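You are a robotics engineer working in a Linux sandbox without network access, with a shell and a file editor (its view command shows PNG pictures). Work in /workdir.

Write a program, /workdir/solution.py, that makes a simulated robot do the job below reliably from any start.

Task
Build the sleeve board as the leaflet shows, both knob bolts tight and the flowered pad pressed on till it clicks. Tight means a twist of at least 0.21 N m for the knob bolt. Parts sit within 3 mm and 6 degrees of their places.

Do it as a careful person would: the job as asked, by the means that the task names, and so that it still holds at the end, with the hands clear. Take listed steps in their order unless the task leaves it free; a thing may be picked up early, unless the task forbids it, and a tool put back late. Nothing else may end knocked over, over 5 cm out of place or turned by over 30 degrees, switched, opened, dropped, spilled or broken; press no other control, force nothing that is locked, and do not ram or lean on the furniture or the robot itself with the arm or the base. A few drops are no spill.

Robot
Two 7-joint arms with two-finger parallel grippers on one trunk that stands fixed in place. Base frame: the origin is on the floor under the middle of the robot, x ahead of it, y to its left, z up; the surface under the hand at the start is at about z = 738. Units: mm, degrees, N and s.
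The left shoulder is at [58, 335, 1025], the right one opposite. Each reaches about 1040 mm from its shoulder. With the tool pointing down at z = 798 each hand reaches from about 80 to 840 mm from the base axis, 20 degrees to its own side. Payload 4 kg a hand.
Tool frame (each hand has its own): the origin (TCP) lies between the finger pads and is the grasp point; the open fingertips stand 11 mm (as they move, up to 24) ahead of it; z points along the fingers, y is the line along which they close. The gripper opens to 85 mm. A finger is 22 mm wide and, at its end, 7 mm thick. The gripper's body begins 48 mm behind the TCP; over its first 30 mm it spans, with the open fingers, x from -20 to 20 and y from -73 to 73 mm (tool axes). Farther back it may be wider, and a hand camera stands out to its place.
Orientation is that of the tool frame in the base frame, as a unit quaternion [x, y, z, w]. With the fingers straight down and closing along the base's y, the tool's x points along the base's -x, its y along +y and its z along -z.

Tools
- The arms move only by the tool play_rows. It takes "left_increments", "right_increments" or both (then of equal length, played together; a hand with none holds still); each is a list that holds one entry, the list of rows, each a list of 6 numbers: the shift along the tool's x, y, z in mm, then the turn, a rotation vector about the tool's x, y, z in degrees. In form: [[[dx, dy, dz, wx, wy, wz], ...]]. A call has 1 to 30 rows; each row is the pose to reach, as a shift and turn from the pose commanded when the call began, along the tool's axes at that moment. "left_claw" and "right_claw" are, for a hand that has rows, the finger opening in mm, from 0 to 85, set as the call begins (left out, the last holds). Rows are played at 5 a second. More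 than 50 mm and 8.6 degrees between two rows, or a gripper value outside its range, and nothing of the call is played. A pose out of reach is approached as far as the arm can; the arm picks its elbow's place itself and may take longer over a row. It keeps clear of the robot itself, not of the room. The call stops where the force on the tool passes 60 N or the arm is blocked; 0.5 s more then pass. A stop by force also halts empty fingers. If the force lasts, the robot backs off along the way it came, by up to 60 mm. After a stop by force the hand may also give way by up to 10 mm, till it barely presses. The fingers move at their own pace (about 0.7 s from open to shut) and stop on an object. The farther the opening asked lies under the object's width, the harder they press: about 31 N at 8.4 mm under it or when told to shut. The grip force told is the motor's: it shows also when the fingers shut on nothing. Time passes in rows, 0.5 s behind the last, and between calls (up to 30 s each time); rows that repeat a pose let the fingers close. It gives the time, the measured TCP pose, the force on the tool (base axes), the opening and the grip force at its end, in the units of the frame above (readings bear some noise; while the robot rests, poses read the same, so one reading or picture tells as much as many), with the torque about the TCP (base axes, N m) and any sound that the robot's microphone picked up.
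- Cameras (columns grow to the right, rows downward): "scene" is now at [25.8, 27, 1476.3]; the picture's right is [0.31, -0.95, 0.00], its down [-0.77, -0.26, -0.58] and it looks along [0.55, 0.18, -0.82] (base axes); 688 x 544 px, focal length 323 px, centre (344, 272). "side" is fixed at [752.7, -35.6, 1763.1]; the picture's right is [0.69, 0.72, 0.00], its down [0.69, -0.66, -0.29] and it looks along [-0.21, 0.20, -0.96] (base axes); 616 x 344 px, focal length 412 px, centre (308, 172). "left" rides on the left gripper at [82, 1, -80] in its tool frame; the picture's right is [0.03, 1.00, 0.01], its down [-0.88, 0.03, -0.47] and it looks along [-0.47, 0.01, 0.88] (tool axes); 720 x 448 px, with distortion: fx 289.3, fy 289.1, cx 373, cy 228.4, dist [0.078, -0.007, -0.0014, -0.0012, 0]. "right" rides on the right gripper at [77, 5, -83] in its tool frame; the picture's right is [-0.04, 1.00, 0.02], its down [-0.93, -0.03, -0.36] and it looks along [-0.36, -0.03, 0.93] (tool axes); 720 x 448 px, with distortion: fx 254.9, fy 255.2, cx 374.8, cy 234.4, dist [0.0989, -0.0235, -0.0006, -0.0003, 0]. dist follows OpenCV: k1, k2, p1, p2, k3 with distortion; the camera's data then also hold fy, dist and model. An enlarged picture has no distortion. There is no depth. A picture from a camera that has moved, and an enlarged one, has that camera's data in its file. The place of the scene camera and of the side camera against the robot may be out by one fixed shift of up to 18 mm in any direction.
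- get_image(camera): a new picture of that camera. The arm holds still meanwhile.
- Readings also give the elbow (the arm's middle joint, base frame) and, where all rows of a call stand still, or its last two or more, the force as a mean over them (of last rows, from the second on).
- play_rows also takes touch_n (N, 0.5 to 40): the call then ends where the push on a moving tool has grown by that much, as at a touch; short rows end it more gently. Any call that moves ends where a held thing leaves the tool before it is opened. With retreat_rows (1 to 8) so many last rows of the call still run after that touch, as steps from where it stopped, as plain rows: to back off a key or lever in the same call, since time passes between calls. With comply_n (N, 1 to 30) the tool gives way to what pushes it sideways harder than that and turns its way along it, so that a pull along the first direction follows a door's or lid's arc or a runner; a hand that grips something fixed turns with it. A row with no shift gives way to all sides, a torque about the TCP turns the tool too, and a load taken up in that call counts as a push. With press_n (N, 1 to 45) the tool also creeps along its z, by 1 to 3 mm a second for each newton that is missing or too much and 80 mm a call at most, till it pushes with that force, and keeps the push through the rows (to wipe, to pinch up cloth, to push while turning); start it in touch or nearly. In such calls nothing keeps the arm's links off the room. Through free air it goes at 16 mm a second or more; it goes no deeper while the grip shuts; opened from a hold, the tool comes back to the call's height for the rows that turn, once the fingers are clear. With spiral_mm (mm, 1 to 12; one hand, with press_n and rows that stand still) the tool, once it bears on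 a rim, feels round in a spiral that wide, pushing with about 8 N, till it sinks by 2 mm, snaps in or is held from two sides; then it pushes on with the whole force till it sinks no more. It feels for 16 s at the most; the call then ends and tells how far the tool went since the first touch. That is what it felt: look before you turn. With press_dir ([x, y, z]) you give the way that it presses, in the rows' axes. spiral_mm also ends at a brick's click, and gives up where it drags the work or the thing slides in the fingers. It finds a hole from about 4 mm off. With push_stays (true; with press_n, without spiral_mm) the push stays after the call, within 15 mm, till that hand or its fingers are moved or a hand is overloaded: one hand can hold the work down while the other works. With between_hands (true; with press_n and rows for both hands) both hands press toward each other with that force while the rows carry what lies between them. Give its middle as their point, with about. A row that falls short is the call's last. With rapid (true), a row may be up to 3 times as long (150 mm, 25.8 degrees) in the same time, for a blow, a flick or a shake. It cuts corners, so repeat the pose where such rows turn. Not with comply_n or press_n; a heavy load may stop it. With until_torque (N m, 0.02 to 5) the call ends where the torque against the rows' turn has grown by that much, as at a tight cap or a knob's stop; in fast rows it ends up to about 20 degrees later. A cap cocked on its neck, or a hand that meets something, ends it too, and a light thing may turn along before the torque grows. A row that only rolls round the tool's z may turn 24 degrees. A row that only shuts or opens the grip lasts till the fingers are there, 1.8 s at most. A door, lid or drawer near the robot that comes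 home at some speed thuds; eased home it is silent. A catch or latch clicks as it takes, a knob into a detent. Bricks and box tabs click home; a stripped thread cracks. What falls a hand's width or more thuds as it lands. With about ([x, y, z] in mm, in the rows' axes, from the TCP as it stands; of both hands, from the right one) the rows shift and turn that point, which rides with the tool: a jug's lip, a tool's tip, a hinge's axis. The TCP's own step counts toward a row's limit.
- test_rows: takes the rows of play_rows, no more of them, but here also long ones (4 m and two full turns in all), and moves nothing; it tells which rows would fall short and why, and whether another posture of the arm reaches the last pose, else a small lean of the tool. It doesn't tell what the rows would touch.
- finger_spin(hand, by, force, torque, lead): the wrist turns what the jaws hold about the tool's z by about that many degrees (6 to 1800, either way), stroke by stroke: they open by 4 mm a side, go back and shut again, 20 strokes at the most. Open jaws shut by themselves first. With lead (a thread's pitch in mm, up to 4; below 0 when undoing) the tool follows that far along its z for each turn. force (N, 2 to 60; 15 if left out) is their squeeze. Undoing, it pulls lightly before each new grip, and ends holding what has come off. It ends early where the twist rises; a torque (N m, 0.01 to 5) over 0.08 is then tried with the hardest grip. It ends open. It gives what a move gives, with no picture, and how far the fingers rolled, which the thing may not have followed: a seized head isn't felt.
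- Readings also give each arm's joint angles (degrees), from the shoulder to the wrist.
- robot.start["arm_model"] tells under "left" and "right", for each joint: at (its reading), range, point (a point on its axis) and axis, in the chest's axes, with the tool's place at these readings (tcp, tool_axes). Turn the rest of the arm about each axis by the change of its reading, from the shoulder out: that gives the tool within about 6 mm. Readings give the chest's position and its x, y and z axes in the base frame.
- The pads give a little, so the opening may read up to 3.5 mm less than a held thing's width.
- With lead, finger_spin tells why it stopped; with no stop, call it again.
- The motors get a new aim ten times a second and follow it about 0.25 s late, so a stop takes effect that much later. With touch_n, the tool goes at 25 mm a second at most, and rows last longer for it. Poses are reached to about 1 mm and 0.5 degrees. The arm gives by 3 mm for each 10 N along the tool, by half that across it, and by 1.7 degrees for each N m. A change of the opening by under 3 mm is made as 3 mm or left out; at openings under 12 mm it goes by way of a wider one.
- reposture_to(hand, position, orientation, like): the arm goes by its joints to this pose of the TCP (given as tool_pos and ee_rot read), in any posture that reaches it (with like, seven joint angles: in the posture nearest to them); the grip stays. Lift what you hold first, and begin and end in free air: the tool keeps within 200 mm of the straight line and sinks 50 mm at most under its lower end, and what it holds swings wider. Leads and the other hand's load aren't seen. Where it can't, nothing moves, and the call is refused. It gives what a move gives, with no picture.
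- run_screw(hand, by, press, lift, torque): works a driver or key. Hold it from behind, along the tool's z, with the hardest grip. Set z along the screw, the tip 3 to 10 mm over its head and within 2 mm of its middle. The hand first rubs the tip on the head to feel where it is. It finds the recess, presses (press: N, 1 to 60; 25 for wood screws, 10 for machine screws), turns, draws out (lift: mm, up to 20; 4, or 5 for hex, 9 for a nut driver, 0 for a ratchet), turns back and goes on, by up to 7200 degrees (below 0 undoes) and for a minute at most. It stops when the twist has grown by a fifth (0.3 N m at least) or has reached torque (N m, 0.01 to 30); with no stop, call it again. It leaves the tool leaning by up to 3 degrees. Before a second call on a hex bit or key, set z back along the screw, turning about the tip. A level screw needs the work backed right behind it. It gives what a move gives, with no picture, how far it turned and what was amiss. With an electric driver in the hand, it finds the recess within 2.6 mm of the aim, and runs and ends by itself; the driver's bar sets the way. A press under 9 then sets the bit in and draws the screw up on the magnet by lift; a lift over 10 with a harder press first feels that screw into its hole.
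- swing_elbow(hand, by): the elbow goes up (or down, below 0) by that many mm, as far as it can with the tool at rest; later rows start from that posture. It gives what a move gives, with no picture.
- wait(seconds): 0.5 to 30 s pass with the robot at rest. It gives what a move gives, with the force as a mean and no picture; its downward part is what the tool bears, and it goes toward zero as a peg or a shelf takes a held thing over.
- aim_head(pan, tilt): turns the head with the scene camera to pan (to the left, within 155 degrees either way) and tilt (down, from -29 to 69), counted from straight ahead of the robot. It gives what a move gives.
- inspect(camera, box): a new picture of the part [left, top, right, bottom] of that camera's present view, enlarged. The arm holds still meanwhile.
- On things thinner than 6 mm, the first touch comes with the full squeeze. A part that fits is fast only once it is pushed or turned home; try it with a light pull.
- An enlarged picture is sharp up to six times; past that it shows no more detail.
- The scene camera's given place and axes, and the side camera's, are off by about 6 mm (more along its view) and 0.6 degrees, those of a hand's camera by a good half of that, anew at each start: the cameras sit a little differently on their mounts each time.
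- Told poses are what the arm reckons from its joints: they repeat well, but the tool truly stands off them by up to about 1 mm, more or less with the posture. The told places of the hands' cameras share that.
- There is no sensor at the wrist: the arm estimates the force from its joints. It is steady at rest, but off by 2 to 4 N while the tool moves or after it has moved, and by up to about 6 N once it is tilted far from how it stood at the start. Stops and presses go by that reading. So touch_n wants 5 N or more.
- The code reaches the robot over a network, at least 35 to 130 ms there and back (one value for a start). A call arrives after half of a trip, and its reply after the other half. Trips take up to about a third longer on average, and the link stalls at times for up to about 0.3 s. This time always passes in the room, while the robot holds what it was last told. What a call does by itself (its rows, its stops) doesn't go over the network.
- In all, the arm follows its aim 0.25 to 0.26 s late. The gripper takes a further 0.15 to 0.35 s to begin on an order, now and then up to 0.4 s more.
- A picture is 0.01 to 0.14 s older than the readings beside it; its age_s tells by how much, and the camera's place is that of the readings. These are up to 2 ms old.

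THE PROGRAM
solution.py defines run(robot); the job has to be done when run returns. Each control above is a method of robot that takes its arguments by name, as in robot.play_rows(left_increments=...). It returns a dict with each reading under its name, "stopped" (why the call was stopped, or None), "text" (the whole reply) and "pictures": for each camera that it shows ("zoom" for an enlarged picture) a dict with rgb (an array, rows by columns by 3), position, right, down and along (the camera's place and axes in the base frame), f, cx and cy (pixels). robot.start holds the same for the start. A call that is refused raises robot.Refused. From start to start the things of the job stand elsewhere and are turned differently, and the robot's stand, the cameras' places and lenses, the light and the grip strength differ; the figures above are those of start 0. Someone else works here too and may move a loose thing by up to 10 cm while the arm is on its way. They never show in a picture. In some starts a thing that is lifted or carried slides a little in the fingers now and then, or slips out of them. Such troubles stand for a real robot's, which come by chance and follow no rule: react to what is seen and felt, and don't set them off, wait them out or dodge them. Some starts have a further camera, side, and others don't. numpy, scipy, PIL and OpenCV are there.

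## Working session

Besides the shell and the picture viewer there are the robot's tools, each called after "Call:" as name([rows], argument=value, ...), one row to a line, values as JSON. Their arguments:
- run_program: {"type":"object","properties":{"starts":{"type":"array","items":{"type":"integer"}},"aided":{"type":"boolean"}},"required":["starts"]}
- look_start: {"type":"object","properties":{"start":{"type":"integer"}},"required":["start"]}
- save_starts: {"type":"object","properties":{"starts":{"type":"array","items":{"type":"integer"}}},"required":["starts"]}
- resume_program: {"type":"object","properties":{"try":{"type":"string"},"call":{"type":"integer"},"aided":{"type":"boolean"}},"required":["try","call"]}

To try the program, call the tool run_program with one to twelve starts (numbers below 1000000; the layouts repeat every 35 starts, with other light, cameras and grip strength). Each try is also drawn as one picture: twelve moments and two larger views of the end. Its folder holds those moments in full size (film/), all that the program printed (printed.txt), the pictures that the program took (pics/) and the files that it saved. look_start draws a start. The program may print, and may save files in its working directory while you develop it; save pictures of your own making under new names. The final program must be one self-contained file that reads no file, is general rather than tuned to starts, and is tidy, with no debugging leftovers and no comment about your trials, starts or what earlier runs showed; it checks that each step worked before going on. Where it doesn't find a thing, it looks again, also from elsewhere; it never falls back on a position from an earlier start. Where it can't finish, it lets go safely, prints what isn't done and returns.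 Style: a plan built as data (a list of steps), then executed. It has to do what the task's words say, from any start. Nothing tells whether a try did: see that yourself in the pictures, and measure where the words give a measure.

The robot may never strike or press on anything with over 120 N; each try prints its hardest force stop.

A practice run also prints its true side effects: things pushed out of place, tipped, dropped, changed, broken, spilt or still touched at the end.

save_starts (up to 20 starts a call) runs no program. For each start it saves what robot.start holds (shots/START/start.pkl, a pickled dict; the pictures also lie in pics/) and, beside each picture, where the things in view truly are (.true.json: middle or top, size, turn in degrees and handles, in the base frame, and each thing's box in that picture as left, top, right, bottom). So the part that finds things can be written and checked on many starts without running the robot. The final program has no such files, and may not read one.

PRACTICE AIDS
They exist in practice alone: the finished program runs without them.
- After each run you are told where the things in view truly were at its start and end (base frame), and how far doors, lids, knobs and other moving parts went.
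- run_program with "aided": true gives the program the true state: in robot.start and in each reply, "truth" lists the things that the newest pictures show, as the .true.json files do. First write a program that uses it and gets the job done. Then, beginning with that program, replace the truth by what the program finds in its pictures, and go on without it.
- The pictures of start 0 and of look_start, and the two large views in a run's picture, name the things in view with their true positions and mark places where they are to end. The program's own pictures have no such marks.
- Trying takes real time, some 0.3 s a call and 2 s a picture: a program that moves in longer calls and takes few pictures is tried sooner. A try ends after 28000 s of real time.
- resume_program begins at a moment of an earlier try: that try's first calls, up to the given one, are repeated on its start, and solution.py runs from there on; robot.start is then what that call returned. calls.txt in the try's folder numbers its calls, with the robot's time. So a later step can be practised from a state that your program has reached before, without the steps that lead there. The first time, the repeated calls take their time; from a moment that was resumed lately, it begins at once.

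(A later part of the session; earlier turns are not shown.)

```bash
cd /workdir && cat src/40_robot.py src/50_bench.py
```

```text
# ---------------------------------------------------------------- the robot

class Camera:
    def __init__(self, rig, name, arm=None):
        self.rig, self.name, self.arm = rig, name, arm
        self.correction = np.eye(4)
        self.read_seat()

    def read_seat(self):
        picture = self.rig.call("get_image", camera=self.name)["pictures"][self.name]
        self.seat = inverse(self.carrier) @ told_pose(picture)
        self.f, self.middle = picture["f"], np.array([picture["cx"], picture["cy"]])
        self.size = np.array(picture["rgb"].shape[1::-1], float)

    @property
    def carrier(self):
        return self.arm.tool if self.arm else np.eye(4)

    @property
    def pose(self):
        return self.carrier @ self.seat @ self.correction

    def pixels(self, points):
        local = apply(inverse(self.pose), points)
        return local[..., :2] / np.maximum(local[..., 2:], 5) * self.f + self.middle

    def hands(self):
        return [arm.body(with_camera=arm is not self.arm) for arm in self.rig.arms]

    def sees(self, points):
        pixels = self.pixels(points)
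        shown = np.all((pixels > 0.03 * self.size) & (pixels < 0.97 * self.size), axis=1)
        for hand in self.hands():
            shown &= ~hand.hides(self.pose[:3, 3], points, 0)
        return shown.mean() > 0.1

    def enlarge(self, corner, size):
        box = [float(v) for v in (*corner, *(corner + size))]
        return self.rig.call("inspect", camera=self.name, box=box)["pictures"]["zoom"]

    def view(self, picture, distance=600.0):
        return View(picture, self.correction, np.hypot(0.2, (distance / 600) ** 2) if self.arm else 0.7, self.hands())

    def frame(self, points, tiles=(1, 1)):
        """The corner and the tile size of a part of the picture that holds the points."""
        pixels = np.clip(self.pixels(points), 0, self.size)
        share = np.clip((np.ptp(pixels, axis=0) / self.size / tiles).max(), 1 / 6, 1 / max(tiles))
        whole = self.size * share * tiles
        return np.clip((pixels.min(0) + pixels.max(0) - whole) / 2, 0, self.size - whole + 1e-9), self.size * share

    def look(self, points=None, margin=0.0):
        """A view of the points and so much round them; without points, of everything."""
        if points is None:
            return self.view(self.enlarge(np.zeros(2), self.size))
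        around = np.vstack([np.atleast_2d(points) + margin * side for side in (X, -X, Y, -Y, Z, -Z)])
        return self.view(self.enlarge(*self.frame(around)), norm(around.mean(0) - self.pose[:3, 3]))

    def mosaic(self, points, tiles=(3, 2)):
        """One sharp view of a wide area, put together from enlargements of equal exposure."""
        corner, size = self.frame(points, tiles)
        whole = self.enlarge(np.zeros(2), self.size)
        parts = [self.enlarge(corner + size * (i, j), size) for j in range(tiles[1]) for i in range(tiles[0])]
        height, width = parts[0]["rgb"].shape[:2]
        mosaic = {**parts[0], "rgb": np.zeros((height * tiles[1], width * tiles[0], 3), np.uint8)}

        def warped(image, source, target):
            zoom = target["f"] / source["f"]
            shift = [target[c] - 0.5 - zoom * (source[c] - 0.5) for c in ("cx", "cy")]
            return cv2.warpAffine(image, np.c_[np.eye(2) * zoom, shift], target["rgb"].shape[1::-1])

        mosaic["rgb"] = warped(whole["rgb"], whole, mosaic)
        for part in parts:
            model = warped(whole["rgb"], whole, part)
            wanted, given = (cv2.blur(np.float32(image * (model > 0)), (91, 91)) + 1 for image in (model, part["rgb"]))
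            tile = np.clip(part["rgb"] * wanted / given + 0.5, 0, 255).astype(np.uint8)
            inside = warped(np.pad(np.full((height - 2, width - 2), 255, np.uint8), 1), part, mosaic) == 255
            mosaic["rgb"][inside] = warped(tile, part, mosaic)[inside]
        return self.view(mosaic)


class Arm:
    WRIST = 309.6                                # from the wrist's centre to the tool's origin
    UPPER, FORE, REACH = 421.0, 314.5, 728.0
    JOINT_GIVE = np.array([0.5] * 4 + [2.0] * 3) * 1e-6    # radians for each N mm
    TOOL_GIVE = np.diag([0.15, 0.15, 0.3])       # mm for each N, in the tool's axes
    NEUTRAL = np.array([0.0, 25, 0, 90, 0, 65, 0])

    def __init__(self, rig, name):
        self.rig, self.name = rig, name
        self.side = 1 if name == "left" else -1
        model = rig.robot.start["arm_model"][name]
        chest = np.array(rig.state["chest position"])
        self.zero, self.limits = np.array(model["at"]), np.array(model["range"])
        self.points, self.axes = model["point"] + chest, unit(model["axis"])
        self.zero_tool = pose(Rotation.from_matrix(np.transpose(model["tool_axes"])).as_matrix(), model["tcp"] + chest)
        self.shoulder = np.r_[self.points[0, :2], self.points[1, 2]]
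        self.camera = Camera(rig, name, self)
        self.held = None
        self.grip = self.taken_at = None         # the held thing in the tool frame; the tool as it took it
        gaze = -57 * self.side
        self.watch = pose(downward(gaze + 180, swing(-Z, 0.65 * towards(gaze) - Z)), (280, 560 * self.side, 1080))
        self.watch_joints = self.follow(between(self.forward(self.NEUTRAL)[0], self.watch, 40, 8), self.NEUTRAL)

    def read(self, what):
        return np.array(self.rig.state[f"{self.name}_{what}"], float)

    @property
    def tool(self):
        return pose(Rotation.from_quat(self.read("ee_rot")).as_matrix(), self.read("tool_pos"))

    @property
    def joints(self):
        return self.read("joint angles")

    @property
    def force(self):
        return self.read("ft_force")

    @property
    def opening(self):
        return float(np.clip(self.read("opening"), 0, 85))

    def outside(self, opening):
        return hand_points(round(opening), tuple(self.camera.seat[:3, 3].round()))

    def body(self, with_camera=True):
        """The hand and the arm's links, as far as they may stand in a camera's way."""
        boxes = hand_boxes(self.opening, self.camera.seat[:3, 3])[:None if with_camera else -1]
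        joints = [-self.WRIST * Z, *apply(inverse(self.tool), [self.read("elbow"), self.shoulder])]
        ball = 62 * unit(box(*[(-1, 0, 1)] * 3))
        links = [np.vstack([a + ball, b + ball]) for a, b in zip(joints, joints[1:])]
        return Thing("hand", Shape([Solid(corners) for corners in [box(*ranges) for ranges in boxes] + links]), self.tool)

    def forward(self, joints):
        """The tool's pose and the Jacobian at these joint angles."""
        R, p, points, axes = np.eye(3), np.zeros(3), [], []
        for point, axis, angle in zip(self.points, self.axes, joints - self.zero):
            points.append(R @ point + p)
            axes.append(R @ axis)
            R = R @ rot(axis * angle)
            p = points[-1] - R @ point
        tool = pose(R, p) @ self.zero_tool
        return tool, np.c_[np.cross(axes, tool[:3, 3] - points), axes].T

    def follow(self, poses, joints):
        """The joint angles with which the arm would end a way, or None if it cannot go it."""
        joints = joints.copy()
        weight = np.array([1, 1, 1, 300, 300, 300])
        for goal in poses:
            before = joints.copy()
            for _ in range(8):
                tool, jacobian = self.forward(joints)
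                miss = np.r_[goal[:3, 3] - tool[:3, 3], np.radians(rotvec(goal @ inverse(tool)))] * weight
                if norm(miss) < 1:
                    break
                jacobian *= weight[:, None]
                joints += np.degrees(jacobian.T @ np.linalg.solve(jacobian @ jacobian.T + 100 * np.eye(6), miss))
            room = np.minimum(joints - self.limits[:, 0], self.limits[:, 1] - joints)
            room_before = np.minimum(before - self.limits[:, 0], self.limits[:, 1] - before)
            if norm(miss) >= 1 or np.any((room < 5) & (room < room_before - 0.1)) or np.abs(joints - before).max() > 35:
                return None
        return joints

    def to_wrist(self, tools):
        return tools[..., :3, 3] - self.WRIST * tools[..., :3, 2] - self.shoulder

    def strain(self, tools):
        """For each pose: 0 if it is easily reached with the elbow up, 1 at the edge of what can be."""
        span, line = norm(self.to_wrist(tools)), unit(self.to_wrist(tools))
        bend = np.arccos(np.clip((span ** 2 + self.FORE ** 2 - self.UPPER ** 2) / (2 * span * self.FORE), -1, 1))
        forearm = line * np.cos(bend)[:, None] - unit(Z - line * line[:, 2:]) * np.sin(bend)[:, None]
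        kink = np.degrees(np.arccos(np.clip((forearm * tools[:, :3, 2]).sum(1), -1, 1)))
        twist = np.abs(wrap(heading(tools[:, :3, 1].T) + 90 - heading(line.T)))
        strains = np.array([(span - 660) / (self.REACH - 660), (350 - span) / 70, (kink - 92) / 18, (twist - 110) / 50])
        return np.where(strains.max(0) > 1, np.inf, (np.maximum(strains, 0) ** 2).sum(0))

    def within_reach(self, tool, reach):
        """The pose, drawn towards the shoulder on its level till the wrist is within `reach`."""
        line = self.to_wrist(tool)
        excess = norm(line[:2]) - np.sqrt(max(reach ** 2 - line[2] ** 2, 0))
        return shifted(tool, -max(excess, 0) * unit(line * (1, 1, 0)))

    def give(self):
        """How far the tool yields to a force on it: a matrix of mm for each N."""
        tool, jacobian = self.forward(self.joints)
        return (jacobian[:3] * self.JOINT_GIVE) @ jacobian[:3].T + tool[:3, :3] @ self.TOOL_GIVE @ tool[:3, :3].T

    def play(self, poses, opening=None, **options):
        """Takes the tool through the poses; returns why it was stopped, or None."""
        if opening is not None:
            options[f"{self.name}_claw"] = float(np.clip(opening, 0, 85))
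        for first in range(0, len(poses), 21):
            goals = poses[first:first + 21]
            steps = [inverse(self.tool) @ goal for goal in goals]
            rows = [[float(v) for v in (*step[:3, 3], *rotvec(step))] for step in steps]
            stopped = self.rig.call("play_rows", **{f"{self.name}_increments": [rows]}, **options)["stopped"]
            if self.held:
                self.held.pose = self.tool @ self.grip
                if "left the tool" in (stopped or "") or self.opening < 1:
                    lost, self.held = self.held, None
                    raise Trouble(f"the {lost.kind} slipped out of the fingers")
            if stopped:
                return stopped
            if len(goals) > 5 and apart(self.tool, goals[-1]) > 20:
                raise Trouble(f"the {self.name} arm could not follow its way")
        return None

    def line_to(self, goal, stride=15.0, **options):
        return self.play(between(self.tool, goal, stride, stride / 4), **options)

    def shift(self, by, stride=15.0, **options):
        return self.line_to(shifted(self.tool, by), stride, **options)

    def centre_on(self, goal, within=0.3, point=(0, 0, 0), tries=7):
        """Trims the place of a point of the tool; the joints move in small steps, so it takes some tries."""
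        for attempt in range(tries):
            miss = apply(goal, point) - apply(self.tool, point)
            if norm(miss * (1, 1, 0.5)) < within * (1 + attempt / tries):
                break
            self.shift(0.7 * miss)

    def set_fingers(self, opening):
        self.play([self.tool], opening)

    def reposture(self, goal, like):
        self.rig.call("reposture_to", hand=self.name, position=goal[:3, 3].tolist(), like=like.tolist(),
                      orientation=Rotation.from_matrix(goal[:3, :3]).as_quat().tolist())
        if self.held:
            self.held.pose = self.tool @ self.grip


def between(start, goal, stride, turn, long_way=False):
    """Poses from `start` (left out) to `goal`, on a straight line."""
    (yaw, lean), (goal_yaw, goal_lean) = yaw_and_lean(start), yaw_and_lean(goal)
    sweep = wrap(goal_yaw - yaw)
    sweep -= 360 * np.sign(sweep) * long_way
    way = goal[:3, 3] - start[:3, 3]
    count = int(max(norm(way) / stride, (abs(sweep) + norm(goal_lean - lean)) / turn)) + 1
    return [pose(downward(yaw + sweep * t, lean + (goal_lean - lean) * t), start[:3, 3] + way * t)
            for t in np.arange(1, count + 1) / count]


class Rig:
    """The robot with its latest readings."""

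    def __init__(self, robot):
        self.robot, self.state, self.sounds = robot, robot.start, []
        self.left, self.right = self.arms = Arm(self, "left"), Arm(self, "right")
        self.head = Camera(self, "scene")

    def call(self, control, **arguments):
        try:
            reply = getattr(self.robot, control)(**arguments)
        except self.robot.Refused as refusal:
            raise Trouble(f"{control} was refused: {refusal}") from refusal
        if "left_tool_pos" in reply:
            self.state = reply
        if reply.get("heard"):
            self.sounds.append(str(reply["heard"]))
        return reply

    def other(self, arm):
        return self.right if arm is self.left else self.left

    def aim_head(self, pan, tilt):
        self.call("aim_head", pan=pan, tilt=tilt)
        self.head.read_seat()


# ---------------------------------------------------------------- what is where, and ways between

class Bench:
    """The table and the things on it, as far as they are known."""

    def __init__(self, rig):
        self.rig = rig
        self.level, self.scale = TABLE_GUESS, 0.96     # first guesses; both are measured
        self.edges = None                        # of the table top, as lines
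        self.things = []
        self.plank = None
        self.seated = {}                         # the parts that sit on the plank, by their seats

    @property
    def built(self):
        return [self.plank, *self.seated.values()] if self.plank else []

    def loose(self, *kinds):
        return [thing for thing in self.things if thing.kind in kinds and thing not in self.built]

    def besides(self, *things):
        return [other for other in self.things if other not in things]

    def on_plank(self, x, z):
        return pose(self.plank.pose[:3, :3], self.plank.point((x, 0, z)))

    def inland(self, points):
        """How far each point is from the table's edge, negative beyond it."""
        return -(points[..., :2] @ self.edges[:, :2].T + self.edges[:, 2]).max(-1)

    def room(self, points, margins=0.0, but=(), table=True):
        """The least distance of the points from the table and from the things, up to 60 mm."""
        margins = np.broadcast_to(margins, len(points))
        least = min(60.0, (points[:, 2] - self.level - margins).min()) if table else 60.0
        for thing in self.things:
            near = norm(points - thing.centre) < thing.shape.radius + least + margins
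            if thing not in but and near.any():
                least = min(least, (thing.distance(points[near]) - margins[near]).min())
        return least

    def hand_room(self, arm, tool, opening, but=()):
        points, margins = arm.outside(opening)
        return self.room(apply(tool, points), margins, but)

    def room_on_way(self, arm, tool, opening, other_arm):
        room = self.hand_room(arm, tool, opening, [arm.held])
        room = min(room, other_arm.distance(apply(tool, arm.outside(opening)[0][::7])).min())
        if arm.held:
            room = min(room, self.room(arm.held.at(tool @ arm.grip).point(arm.held.shape.cloud[::3]), but=[arm.held]))
        return room

    def ways(self, arm, goal):
        """Ways to the goal, the low ones first: straight, then up, across and down."""
        start = arm.tool
        stride, turn = (24, 6) if arm.held else (42, 8)
        reach = max(715, norm(arm.to_wrist(start)), norm(arm.to_wrist(goal)))
        for nearer, long_way, height in itertools.product((0, 130), (False, True), (0, 110, 150, 200, 260, 340)):
            stops = [start, *(shifted(T, Z * max(self.level + height - T[2, 3], 0) - X * nearer * (T[0, 3] > 480))
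                              for T in (start, goal)), goal]
            way = [T for i in range(3) for T in between(stops[i], stops[i + 1], stride, turn, long_way and i == 1)]
            yield [arm.within_reach(T, reach) for T in way]

    def way_to(self, arm, goal, opening):
        other_arm = self.rig.other(arm).body()
        needed = min(25, *(self.room_on_way(arm, T, opening, other_arm) - 2 for T in (arm.tool, goal)))
        for way in self.ways(arm, goal):
            ends = np.array([arm.tool[:3, 3], goal[:3, 3]])
            wanted = (min(25 if arm.held else 45, needed + 0.15 * norm(ends - T[:3, 3]).min()) for T in way)
            if all(self.room_on_way(arm, T, opening, other_arm) >= room for T, room in zip(way, wanted)) \
                    and arm.follow(way, arm.joints) is not None:
                return way
        return None

    def travel(self, arm, goal, opening=None):
        widest = max(arm.opening, opening or 0)
        way = self.way_to(arm, goal, widest)
        if not way:
            self.rest(arm, anew=True)
            way = self.way_to(arm, goal, widest)
        if not way:
            raise Trouble(f"the {arm.name} arm finds no free way")
        if arm.play(way, opening):
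            raise Trouble(f"the {arm.name} arm was stopped on its way")

    def rest(self, arm, anew=False):
        """Takes the hand to the side, from where its camera overlooks the table."""
        if apart(arm.tool, arm.watch) > 10:
            way = self.way_to(arm, arm.watch, arm.opening)
            if not way:
                rise = shifted(arm.tool, Z * max(arm.watch[2, 3] - arm.tool[2, 3], 0))
                way, anew = [arm.within_reach(T, arm.REACH) for T in between(arm.tool, rise, 25, 8)], True
            arm.play(way)
        if np.abs(arm.joints - arm.watch_joints).max() > (8 if anew else 25):
            arm.reposture(arm.watch, arm.watch_joints)
```

```bash
cd /workdir && cat src/60_grasp.py src/70_survey.py
```

```text
# ---------------------------------------------------------------- choosing a hand and a grasp

@dataclass
class Grasp:
    tool: np.ndarray       # where the tool takes the thing
    grip: np.ndarray       # the thing's pose in the tool frame
    width: float
    cost: float


@dataclass
class Transfer:
    arm: Arm
    grasp: Grasp
    opening: float         # of the fingers as they come down
    goal: np.ndarray       # the thing's pose where it is let go
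    cost: float


def pinch(point, yaw, pitch, roll, sink, width):
    """The tool pose whose pads close on `point` and reach `sink` below it."""
    cos, sin = np.cos(np.radians(pitch)), max(abs(np.sin(np.radians(pitch))), 1e-6)
    chord = min(22 / cos, sink / (sin * cos))
    ahead = 1 if pitch >= 0 else -1
    lowest = np.array([-ahead * (chord / 2 - sink * sin / cos), 0, sink])
    R = rot(Y * pitch)
    return pose(downward(yaw) @ rot(X * roll), point) @ pose(R, lowest - R @ (-11 * ahead, 0, fingertip(width)))


def grasps(thing, makeshift=False):
    """The ways to take a thing as it lies, each with a cost for how unsure it is.

    Makeshift grasps are good enough to move the thing on the table, not to fit it.
    """
    def grasp(held, local, yaw, pitch, sink, width, cost, roll=0):
        """Yaw and pitch count in the thing's frame; for a lying rod, from its heading."""
        frame = held.pose
        if held.kind in ("dowel", "bolt") and held.lies:
            frame = flat(0, 0, 0, heading(-held.pose[:3, 2]))
        point = apply(inverse(frame), held.point(local))
        tool = frame @ pinch(point, yaw, pitch, roll, sink * thing.scale, width * thing.scale)
        return Grasp(tool, inverse(tool) @ held.pose, width * thing.scale, cost)

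    all_round = range(0, 360, 15)
    if thing.kind == "washer":
        for yaw, pitch, sink in itertools.product(all_round, spread(30, 15), (3.2, 1.5)):
            if sink > 2 or not pitch:
                yield grasp(thing, (0, 0, 1.5), yaw, pitch, sink, 24, abs(pitch) / 15 + (sink < 2))
    elif thing.kind == "dowel" and not thing.lies:
        for yaw, pitch in itertools.product(all_round, spread(45, 15)):
            yield grasp(thing, (0, 0, 30), yaw, pitch, 12, 12, (pitch / 40) ** 2)
    elif thing.kind == "dowel":
        upended = thing.at(thing.pose @ pose(rot(X * 180), Z * DOWEL_H * thing.scale))
        for held, pitch, z, sink in itertools.product((thing, upended), spread(60, 15), (28, 33), (4.7, 8)):
            cost = (pitch / 60) ** 2 + ((held.tilt - pitch) / 60) ** 2 + (z - 28) / 20 + (8 - sink) / 10
            yield grasp(held, (0, 0, z), 0, pitch, sink, 12, cost)
            yield grasp(held, (0, 0, z), 180, -pitch, sink, 12, cost + 0.5)
    elif thing.kind == "bolt" and not thing.lies:
        for yaw, pitch in itertools.product(all_round, (-45, -30)):
            yield grasp(thing, KNOB, yaw, pitch, 11, 29, 0)
    elif thing.kind == "bolt":
        for pitch, sink, off in itertools.product(range(-60 if makeshift else 0, 71, 10), (11, 7), (0, 5)):
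            cost = (pitch / 80 if makeshift else (pitch - 45) / 25) ** 2 + (11 - sink) / 8 + off / 8
            yield grasp(thing, KNOB - Z * off, 0, pitch, sink, 29, cost)
            yield grasp(thing, KNOB - Z * off, 180, -pitch, sink, 29, cost + (0.2 if makeshift else 3))
        crown = thing.local(thing.point(KNOB) + Z * 9)
        for pitch, way in itertools.product(spread(60, 15), (1, -1) if makeshift else ()):
            yield grasp(thing, crown, 90 * way, pitch, 3.5, KNOB_H, 0.8 + (pitch / 80) ** 2, way * (thing.tilt - 90))
            if -50 < pitch < 20:
                yield grasp(thing, (0, 0, 66), 90 - 90 * way, way * pitch, 4, 5.7, 1 + (pitch / 80) ** 2)
    else:
        middle, z, sink, width, taper = {"riser": (67, 48, 13, 43.6, 0), "board": (133, 10, 8, 60.7, 0.094),
                                         "pad": (200, 9, 7, 53.7, 0.095)}[thing.kind]
        for yaw, pitch, off, roll in itertools.product((0, 180), spread(45, 15), spread(30, 15), spread(8, 4)):
            cost = (pitch / 40) ** 2 + (off / 25) ** 2 + abs(roll) / 3
            yield grasp(thing, (middle + off, 0, z), yaw, pitch, sink - 0.55 * abs(roll), width - taper * off, cost, roll)
        if makeshift and thing.kind == "board":
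            for yaw, pitch in itertools.product(all_round, (15, 30, 45)):
                yield grasp(thing, (STUDS[0], 0, BOARD_H + 3), yaw, pitch, 2.2, 7.5, 3 + (pitch / 40) ** 2)


def spun(goal, thing_pose, tilt=0.0, turns=range(0, 360, 15)):
    """The thing on the goal's origin with its axis at this tilt, in these turns about the vertical."""
    axis = thing_pose[:3, 2]
    wanted = Z * np.cos(np.radians(tilt)) + towards(heading(axis)) * np.sin(np.radians(tilt))
    R = rot(swing(axis, wanted)) @ thing_pose[:3, :3]
    return [pose(rot(Z * yaw) @ R, goal[:3, 3]) for yaw in turns]


def best_transfer(bench, thing, goals, makeshift=False):
    """The surest way for one hand to take the thing to one of goals(its pose), or None."""
    def crowding(room):
        return np.inf if room < 0.8 else max(0.0, 1 - room / 5) ** 2

    def picking(arm, grasp):
        tool = shifted(grasp.tool, Z * 1.5 * (thing.kind == "washer"))
        shut = bench.hand_room(arm, tool, grasp.width, [thing])
        options = [(crowding(min(shut, bench.hand_room(arm, tool, grasp.width + gap, [thing]))) + extra,
                    grasp.width + gap) for gap, extra in ((18, 0), (12, 0.15), (7, 0.5)) if shut > 0]
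        return min(options, default=(np.inf, 0))

    rooms = {}

    def placing(arm, tool, width):
        key = arm.name, round(width), (tool * (20, 20, 20, 0.5)).round().astype(int).tobytes()
        if key not in rooms:
            raised = shifted(tool, Z * 4)
            rooms[key] = min(bench.hand_room(arm, raised, width + gap, [thing]) for gap in (0, 14))
        return crowding(rooms[key])

    choices = list(grasps(thing, makeshift))
    tools = np.array([grasp.tool for grasp in choices])
    ranked = [(strain + grasp.cost + 0.1 * norm(grasp.tool[:3, 0] - arm.tool[:3, 0]), arm, grasp)
              for arm in bench.rig.arms for grasp, strain in zip(choices, arm.strain(tools))]
    best = Transfer(None, None, 0, None, np.inf)
    for cost, arm, grasp in sorted(ranked, key=lambda entry: entry[0]):
        if cost >= best.cost:
            break
        ends = np.array(goals(grasp.tool @ grasp.grip))
        end_tools = ends @ inverse(grasp.grip)
        strains = np.maximum(arm.strain(end_tools), arm.strain(pose(p=Z * 30) @ end_tools))
        if cost + strains.min() >= best.cost:
            continue
        crowded, opening = picking(arm, grasp)
        for i in strains.argsort():
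            total = cost + crowded + strains[i]
            if total < best.cost:
                total += placing(arm, end_tools[i], grasp.width)
                total += 0.05 * norm(end_tools[i, :3, 0] - grasp.tool[:3, 0])
            if total < best.cost:
                best = Transfer(arm, grasp, opening, ends[i], total)
    return best if best.arm else None


def stopover(bench, thing, goals):
    """Goals on the bare table from which a hand can take the thing on to its place, or None."""
    def resting(thing_pose):
        poses = np.array(spun(np.eye(4), thing_pose, LYING_BOLT * (thing.kind == "bolt")))
        for T in poses:
            T[:3, 3] = -np.r_[thing.at(T).centre[:2], -3 * thing.scale * (thing.kind == "bolt") - 0.5]
        return poses

    def moved(poses, spots):
        return (np.array([pose(p=spot) for spot in spots])[:, None] @ poses).reshape(-1, 4, 4)

    spots = box(range(280, 800, 30), range(-450, 600, 30), [bench.level])
    spots = spots[[bench.inland(spot) > 45 and bench.room(spot[None] + Z * 17, but=[thing]) > 16 for spot in spots]]
    laid = resting(thing.pose)
    poses = moved(laid, spots)
    costs = 0.5 * np.maximum(0, 1 - np.repeat(bench.inland(spots), len(laid)) / 100)
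    onward, hither = [np.full(len(poses), np.inf)], [np.full(len(poses), np.inf)]
    for arm in bench.rig.arms:
        for grasp in grasps(thing.at(laid[0])):
            if grasp.cost < 1.5:
                end = arm.strain(np.array(goals(grasp.tool @ grasp.grip)) @ inverse(grasp.grip)).min()
                onward.append(grasp.cost + end + arm.strain(poses @ inverse(grasp.grip)))
        usable = [(grasp.cost + arm.strain(grasp.tool[None])[0], grasp) for grasp in grasps(thing, True)]
        for cost, grasp in sorted(usable, key=lambda entry: entry[0])[:40]:
            hither.append(cost + arm.strain(poses @ inverse(thing.pose) @ grasp.tool))
    costs += np.min(onward, axis=0) + np.min(hither, axis=0) + norm(poses[:, :3, 3] - thing.pose[:3, 3]) / 2000
    start, best, trials = thing.pose, (np.inf, None), 0
    for i in costs.argsort()[:np.isfinite(costs).sum()]:
        points = thing.at(poses[i]).point(thing.shape.cloud[::5])
        if costs[i] + 0.8 > best[0] or trials > 40:
            break
        if bench.inland(points).min() < 15 or bench.room(points, but=[thing], table=False) < 18:
            continue

        def there(thing_pose, i=i):
            if thing.kind == "bolt":
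                return spun(poses[i], thing_pose, LYING_BOLT, [heading(poses[i, :3, 2]) - heading(thing_pose[:3, 2])])
            return spun(poses[i], thing_pose) if thing.shape.is_round else [poses[i]]

        trials += 1
        first = best_transfer(bench, thing, there, True)
        thing.pose = poses[i]
        second = first and best_transfer(bench, thing, goals)
        thing.pose = start
        if second and first.cost + second.cost < best[0]:
            best = first.cost + second.cost, there
    return best[1]


# ---------------------------------------------------------------- finding the table and the parts

LARGE = ("board", "plank", "riser", "stand", "pad")
KIT = {**dict.fromkeys(LARGE, 1), "washer": 2, "dowel": 4, "bolt": 2}
AREA = (200, 1020), (-620, 700)     # in which things are sought

# Which pixels may show a kind of thing, by brightness, redness and greenness against the table.
LOOKS = {
    "table": lambda light, red, green: (np.abs(light + 0.1) < 0.3) & (np.abs(red) < 0.09) & (np.abs(green) < 0.05),
    "leaflet": lambda light, red, green: (light > 0.2) & (np.abs(red - 0.12) < 0.16),
    "plank": lambda light, red, green: (light > -0.2) & (red > 0.3),
    "board": lambda light, red, green: (light > -0.25) & (red > 0.3),
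    "riser": lambda light, red, green: (light < 0.1) & (red > 0.25),
    "stand": lambda light, red, green: (light < 0) & (red > 0.1),
    "pad": lambda light, red, green: (light > 0.2) | (red > 0.2) | (green > 0.12),
    "dowel": lambda light, red, green: red > 0.22,
    "washer": lambda light, red, green: (red < 0.12) & (green < 0.15) & (light > -0.45),
    "bolt": lambda light, red, green: (light < -0.35) & (red < 0.22),
}

# The round parts as cylinders (radius, from, to) on their axis; the first one has the colour above.
CYLINDERS = {"dowel": [(5.9, 0, DOWEL_H)], "washer": [(12, 0, WASHER_H)],
             "bolt": [(KNOB_R - 1, SHAFT_L, SHAFT_L + KNOB_H), (2.85, 0, SHAFT_L - 10)]}

# How they are sought: the step between places, the tilts of the axis, the step between its headings.
ATTITUDES = {"dowel": (3, (0, 45, 68, 90), 24), "washer": (2.5, [0], 360), "bolt": (4, range(58, 123, 8), 5)}
SURE = {"dowel": 0.6, "washer": 0.72, "bolt": 0.57}     # scores that need no closer look


def raster(step, z):
    xs, ys = (np.arange(low, high, step) for low, high in AREA)
    return np.dstack([*np.meshgrid(xs, ys, indexing="ij"), np.full((len(xs), len(ys)), z)])


def looks_like(kind, view, points):
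    """For each point, whether the picture has the colour of that kind of thing there."""
    return LOOKS[kind](*np.moveaxis(sample(view.colour, view.project(points)) - view.table_colour, -1, 0))


def morph(mask, operation, size):
    return cv2.morphologyEx(mask.astype(np.uint8), operation, cv2.getStructuringElement(cv2.MORPH_ELLIPSE, (size, size)))


def largest_patch(mask):
    labels = cv2.connectedComponents(morph(mask, cv2.MORPH_OPEN, 5))[1]
    return labels == 1 + np.bincount(labels.ravel(), minlength=2)[1:].argmax()


def find_table(bench, view):
    view.learn_table_colour(box(range(380, 800, 25), range(-350, 450, 25), [bench.level]))
    spots = raster(3, bench.level)
    bare = looks_like("table", view, spots)
    light = sample(view.colour, view.project(spots))[..., 0]
    smooth = cv2.morphologyEx(light, cv2.MORPH_GRADIENT, np.ones((3, 3))) < 0.09
    top = largest_patch(morph(bare & smooth, cv2.MORPH_CLOSE, 2))
    if top.sum() < 10000:
        raise Trouble("the table is not in view")
    bench.edges = ConvexHull(spots[top][:, :2]).equations


def find_leaflet(bench, view):
    """The leaflet leans back from its lower edge; all the room behind that is kept clear of."""
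    spots = raster(3, bench.level) + 150 * X
    white = looks_like("leaflet", view, spots) & (bench.inland(spots) > 0)
    white[white] = view.shows(spots[white], bench.things)
    sheet = spots[largest_patch(morph(white, cv2.MORPH_CLOSE, 3))]
    if len(sheet) < 500:
        return
    hull = ConvexHull(sheet[:, :2])
    lengths = norm(np.diff(sheet[hull.simplices], axis=1))[:, 0]
    frame = flat(0, 0, bench.level, heading(-hull.equations[(lengths * -hull.equations[:, 0] ** 5).argmax()]))
    local = apply(inverse(frame), sheet)
    front = local[:, 0].min()
    foot = local[local[:, 0] < front + 25, 1]
    sides = foot.min() - 5, foot.max() + 5
    corners = np.vstack([box((front - 3, front + 220), sides, [0]), box((front + 130, front + 220), sides, [295])])
    bench.things.append(Thing("leaflet", Shape([Solid(corners, False)]), frame))


def take_peak(places, scores, radius):
    """The index of the best score; the scores round that place are struck out."""
    best = scores.argmax()
    scores[norm(places - places[best]) < radius] = -1
    return best


def flat_guesses(bench, kind, view, others):
    """Poses in which the upper outline of a large part lies on edges round its colour."""
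    shape = SHAPES[kind]
    corners = shape.solids[0].corners
    top = corners[:, 2].max() * (0.6 if kind == "pad" else 1)
    rim = at_height(corners[ConvexHull(corners[:, :2]).vertices, :2] - shape.centre[:2], 0) * bench.scale
    spots = raster(5, bench.level + top * bench.scale)
    coloured = morph(looks_like(kind, view, spots), cv2.MORPH_CLOSE, 7)
    spots = spots[cv2.distanceTransform(coloured, cv2.DIST_L2, 3) * 5 > 0.55 * rim[:, 1].max()]
    spots = spots[(bench.inland(spots) > 0) & view.shows(spots - Z * top / 2, others)]
    points, tangents = along_loop(rim, 10, 44)
    turns = np.array([rot(Z * yaw).T for yaw in range(0, 360, 3)])
    scores = np.zeros((len(spots), len(turns)))
    for first in range(0, len(spots), 40):
        some = slice(first, first + 40)
        scores[some] = view.agreement(spots[some, None, None] + points @ turns, tangents @ turns,
                                      3.5 / view.pixel_size(spots[first])).mean(-1)
    best_scores = scores.max(1)
    for _ in range(min(3, len(spots))):
        i = take_peak(spots, best_scores, 30)
        origin = pose(turns[scores[i].argmax()].T, spots[i]) @ pose(p=-np.r_[shape.centre[:2], top] * bench.scale)
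        yield [turned(origin, Z * yaw, spots[i]) for yaw in range(0, 360, 90 if kind == "stand" else 180)]


def find_flat(bench, kind, views, unsized=False):
    """Adds a large part that lies on the table to the bench's things, if the views show it."""
    best, best_quality = None, 0.6
    for view, poses in ((view, poses) for view in views for poses in flat_guesses(bench, kind, view, bench.things)):
        for guess in poses:
            thing = Thing(kind, SHAPES[kind], guess, bench.scale)
            if unsized:
                thing = register(thing, view, 12, bench.things)
            else:
                search(thing, [view], 8, 3, bench.things)
                fit([Body([thing], (5, 5, 0.1), (0.1, 0.1, 2))], [view], bench.things, (3, 2, 1, 0.5), slack=0)
            quality = match(thing, [view], bench.things)
            if quality > best_quality:
                best, best_quality = thing, quality
        if best_quality > 0.78:
            break
    bench.things += [best] * bool(best)


def relief(bench):
    """A function that gives the height of the table, or of the large part on it, under points."""
    corner = np.array(AREA)[:, 0]
    tops = np.zeros(np.ptp(AREA, axis=1)[::-1], np.float32)
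    solids = [thing.point(solid.corners) for thing in bench.things if thing.kind in LARGE for solid in thing.shape.solids]
    for corners in sorted(solids, key=lambda corners: corners[:, 2].max()):
        footprint = cv2.convexHull((corners[:, :2] - corner).round().astype(np.int32))
        cv2.fillConvexPoly(tops, footprint, corners[:, 2].max() - bench.level)
    return lambda points: bench.level + sample(tops, points[..., :2] - corner)[..., 0]


class RodSearch:
    """Seeks round parts of one kind, resting in any way on the table or on a large part.

    A guess is the centre of the part's first cylinder and the direction of its axis.
    """

    def __init__(self, bench, kind, views):
        self.bench, self.kind, self.views = bench, kind, views
        self.middle = np.mean(CYLINDERS[kind][0][1:]) * bench.scale
        self.cylinders = np.array(CYLINDERS[kind]) * bench.scale - (0, self.middle, self.middle)
        self.radius = self.cylinders[0, 0]
        outline = []
        for r, start, end in self.cylinders:
            outline += [((0, y, z), Z) for y in (-r, r) for z in np.linspace(start, end, int((end - start) / 9) + 3)[1:-1]]
            outline += [(r * towards(angle) + Z * (end if abs(angle) < 90 else start), towards(angle + 90))
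                        for angle in (-50, -17, 17, 50, 130, 163, 197, 230) if r > 4]
        self.points, self.tangents = np.array(outline).transpose(1, 0, 2)

    def coloured(self, view, centres, radii=0.5):
        """The share of the picture round each centre that has the part's colour."""
        probes = radii * self.radius * unit(box((-1, 1), (-1, 1), [0])) @ view.pose[:3, :3].T
        return looks_like(self.kind, view, centres[:, None] + probes).mean(1)

    def scores(self, centres, axes, tolerance, others):
        """From 0 to 1 for each guess: how well its visible outline lies on edges round the right colour."""
        total, count = np.zeros((2, len(centres)))
        for view in self.views:
            sight = unit(centres - view.eye)
            across = unit(np.cross(axes, sight))
            frames = np.stack([np.cross(axes, across) * np.sign((axes * sight).sum(1))[:, None], across, axes], axis=1)
            points = centres[:, None] + self.points @ frames
            shown = central = view.shows(centres, others)[:, None] * np.ones(len(self.points))
            if len(centres) < 500:
                shown = view.shows(points.reshape(-1, 3) + 1.5 * Z, others).reshape(shown.shape)
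            agreement = view.agreement(points, self.tangents @ frames, tolerance / view.pixel_size(centres.mean(0)))
            total += (shown * (agreement - 0.3 * central * (1 - self.coloured(view, centres))[:, None])).mean(1)
            count += shown.mean(1)
        return total / np.hypot(count, 0.8)

    def guesses(self):
        step, tilts, turn = ATTITUDES[self.kind]
        directions = [rot(Z * yaw) @ rot(Y * tilt) @ Z for tilt in tilts for yaw in range(0, 360, turn if tilt else 360)]
        ground = relief(self.bench)
        spots = raster(step, 0).reshape(-1, 3)
        spots = spots[self.bench.inland(spots) > 5]
        spots[:, 2] = ground(spots) + (1 if self.kind == "washer" else 14)
        for leaflet in self.bench.loose("leaflet"):
            spots = spots[leaflet.distance(spots) > 12]
        votes, count = np.zeros((2, len(spots)))
        for view in self.views:
            size = int(2.6 * self.radius / view.pixel_size(spots.mean(0))) + 8
            busy = sample(cv2.blur(np.float32(norm(view.directions) > 0.4), (size, size)), view.project(spots))[:, 0]
            shown = view.shows(spots, self.bench.things)
            votes += shown * np.tanh(busy / 0.1) * self.coloured(view, spots) * (1 - 0.4 * self.coloured(view, spots, 1.7))
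            count += shown
        votes /= np.hypot(count, 1.5)
        spots = spots[np.argsort(-votes)[:min(160000 // len(directions), (votes > 0.15).sum() + 1)]]
        centres, axes = np.repeat(spots, len(directions), axis=0), np.tile(directions, (len(spots), 1))
        down = unit(axes * axes[:, 2:] - Z)
        underside = (z * axes + r * down for r, start, end in self.cylinders
                     for z in np.linspace(start, end, int((end - start) / 8) + 2))
        centres[:, 2] = np.max([ground(centres + offset) - offset[:, 2] for offset in underside], axis=0)
        return centres, axes, 0.6 * step

    def refine(self, centre, axis, others, reaches=(2.5, 1.8, 1.2, 0.8)):
        """The part that fits best near a guess, and its score."""
        chance = np.random.default_rng(0)
        for reach in reaches:
            moves = chance.normal(0, reach, (2, 300, 3)) * np.linspace(0, 1.3, 300)[:, None]
            tries = centre + moves[0], unit(axis + moves[1] / np.sqrt(20 * np.abs(self.cylinders).max()))
            scores = self.scores(*tries, 0.6 * reach, others)
            centre, axis = (values[scores.argmax()] for values in tries)
        placed = pose(rot(swing(Z, axis)), centre - axis * self.middle)
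        thing = Thing(self.kind, SHAPES[self.kind], placed, self.bench.scale)
        overlap = max([3, *(-other.distance(thing.point(thing.shape.cloud)).min() for other in others)]) - 3
        twin = any(other.kind == self.kind and norm(other.centre - thing.centre) < 1.5 * self.radius for other in others)
        return thing, scores.max() - 0.1 * overlap - twin - thing.tilt / 300 * (self.kind == "washer")

    def __iter__(self):
        """Yields likely parts with their scores, the surest first."""
        centres, axes, tolerance = self.guesses()
        things = self.bench.things
        scores = np.concatenate([self.scores(centres[i:i + 4000], axes[i:i + 4000], tolerance, things)
                                 for i in range(0, len(centres), 4000)])
        peaks = np.unique([take_peak(centres, scores, 0.7 * self.radius) for _ in range(200)])
        while len(peaks):
            scores, found = self.scores(centres[peaks], axes[peaks], tolerance, things), []
            while len(found) < 6 and all(score < SURE[self.kind] + 0.1 for _, score, _ in found):
                i = peaks[take_peak(centres[peaks], scores, self.radius)]
                found.append((*self.refine(centres[i], axes[i], things), i))
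            thing, score, i = max(found, key=lambda entry: entry[1])
            if score < 0.3:
                return
            peaks = peaks[norm(centres[peaks] - centres[i]) > 1.5 * self.radius]
            yield thing, score


def settle(bench, thing):
    """Stands a nearly upright round part squarely on what is under it."""
    ground = relief(bench)(thing.point(at_height(circle(0, 0, 3, 6), 0))).max()
    if not thing.lies and abs(thing.pose[2, 3] - ground) < 3.5:
        thing.pose = flat(*thing.centre[:2], ground)


def lacking(bench):
    return [kind for kind, count in KIT.items() if sum(thing.kind == kind for thing in bench.things) < count]


def take_stock(bench, views, leniency=0.0):
    """Adds the lacking things that the views show; returns places that deserve a closer look."""
    spots = raster(20, bench.level)
    for view in views:
        view.learn_table_colour(spots[bench.inland(spots) > 10], bench.things)
    for kind in lacking(bench):
        if kind in LARGE:
            find_flat(bench, kind, views)
    if not bench.loose("leaflet") and not leniency:
        find_leaflet(bench, views[0])
    groups = [[thing] for thing in bench.loose(*LARGE)] + [bench.built]
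    fit([Body(group, (1, 1, 0.1), (0, 0, 0.5)) for group in groups], views, bench.things, (4, 3, 2, 1, 0.5))
    for view, thing in itertools.product(views, bench.things):
        view.discount(thing, bench.things)
    hints = []
    for kind in (kind for kind in lacking(bench) if kind not in LARGE):
        for thing, score in itertools.islice(RodSearch(bench, kind, views), KIT[kind] + 2):
            if score < SURE[kind] - leniency:
                hints.append((SURE[kind] - score, *thing.centre))
                continue
            settle(bench, thing)
            bench.things.append(thing)
            for view in views:
                view.discount(thing, bench.things)
            if kind not in lacking(bench):
                break
    return [np.array(hint[1:]) for hint in sorted(hints)]
```

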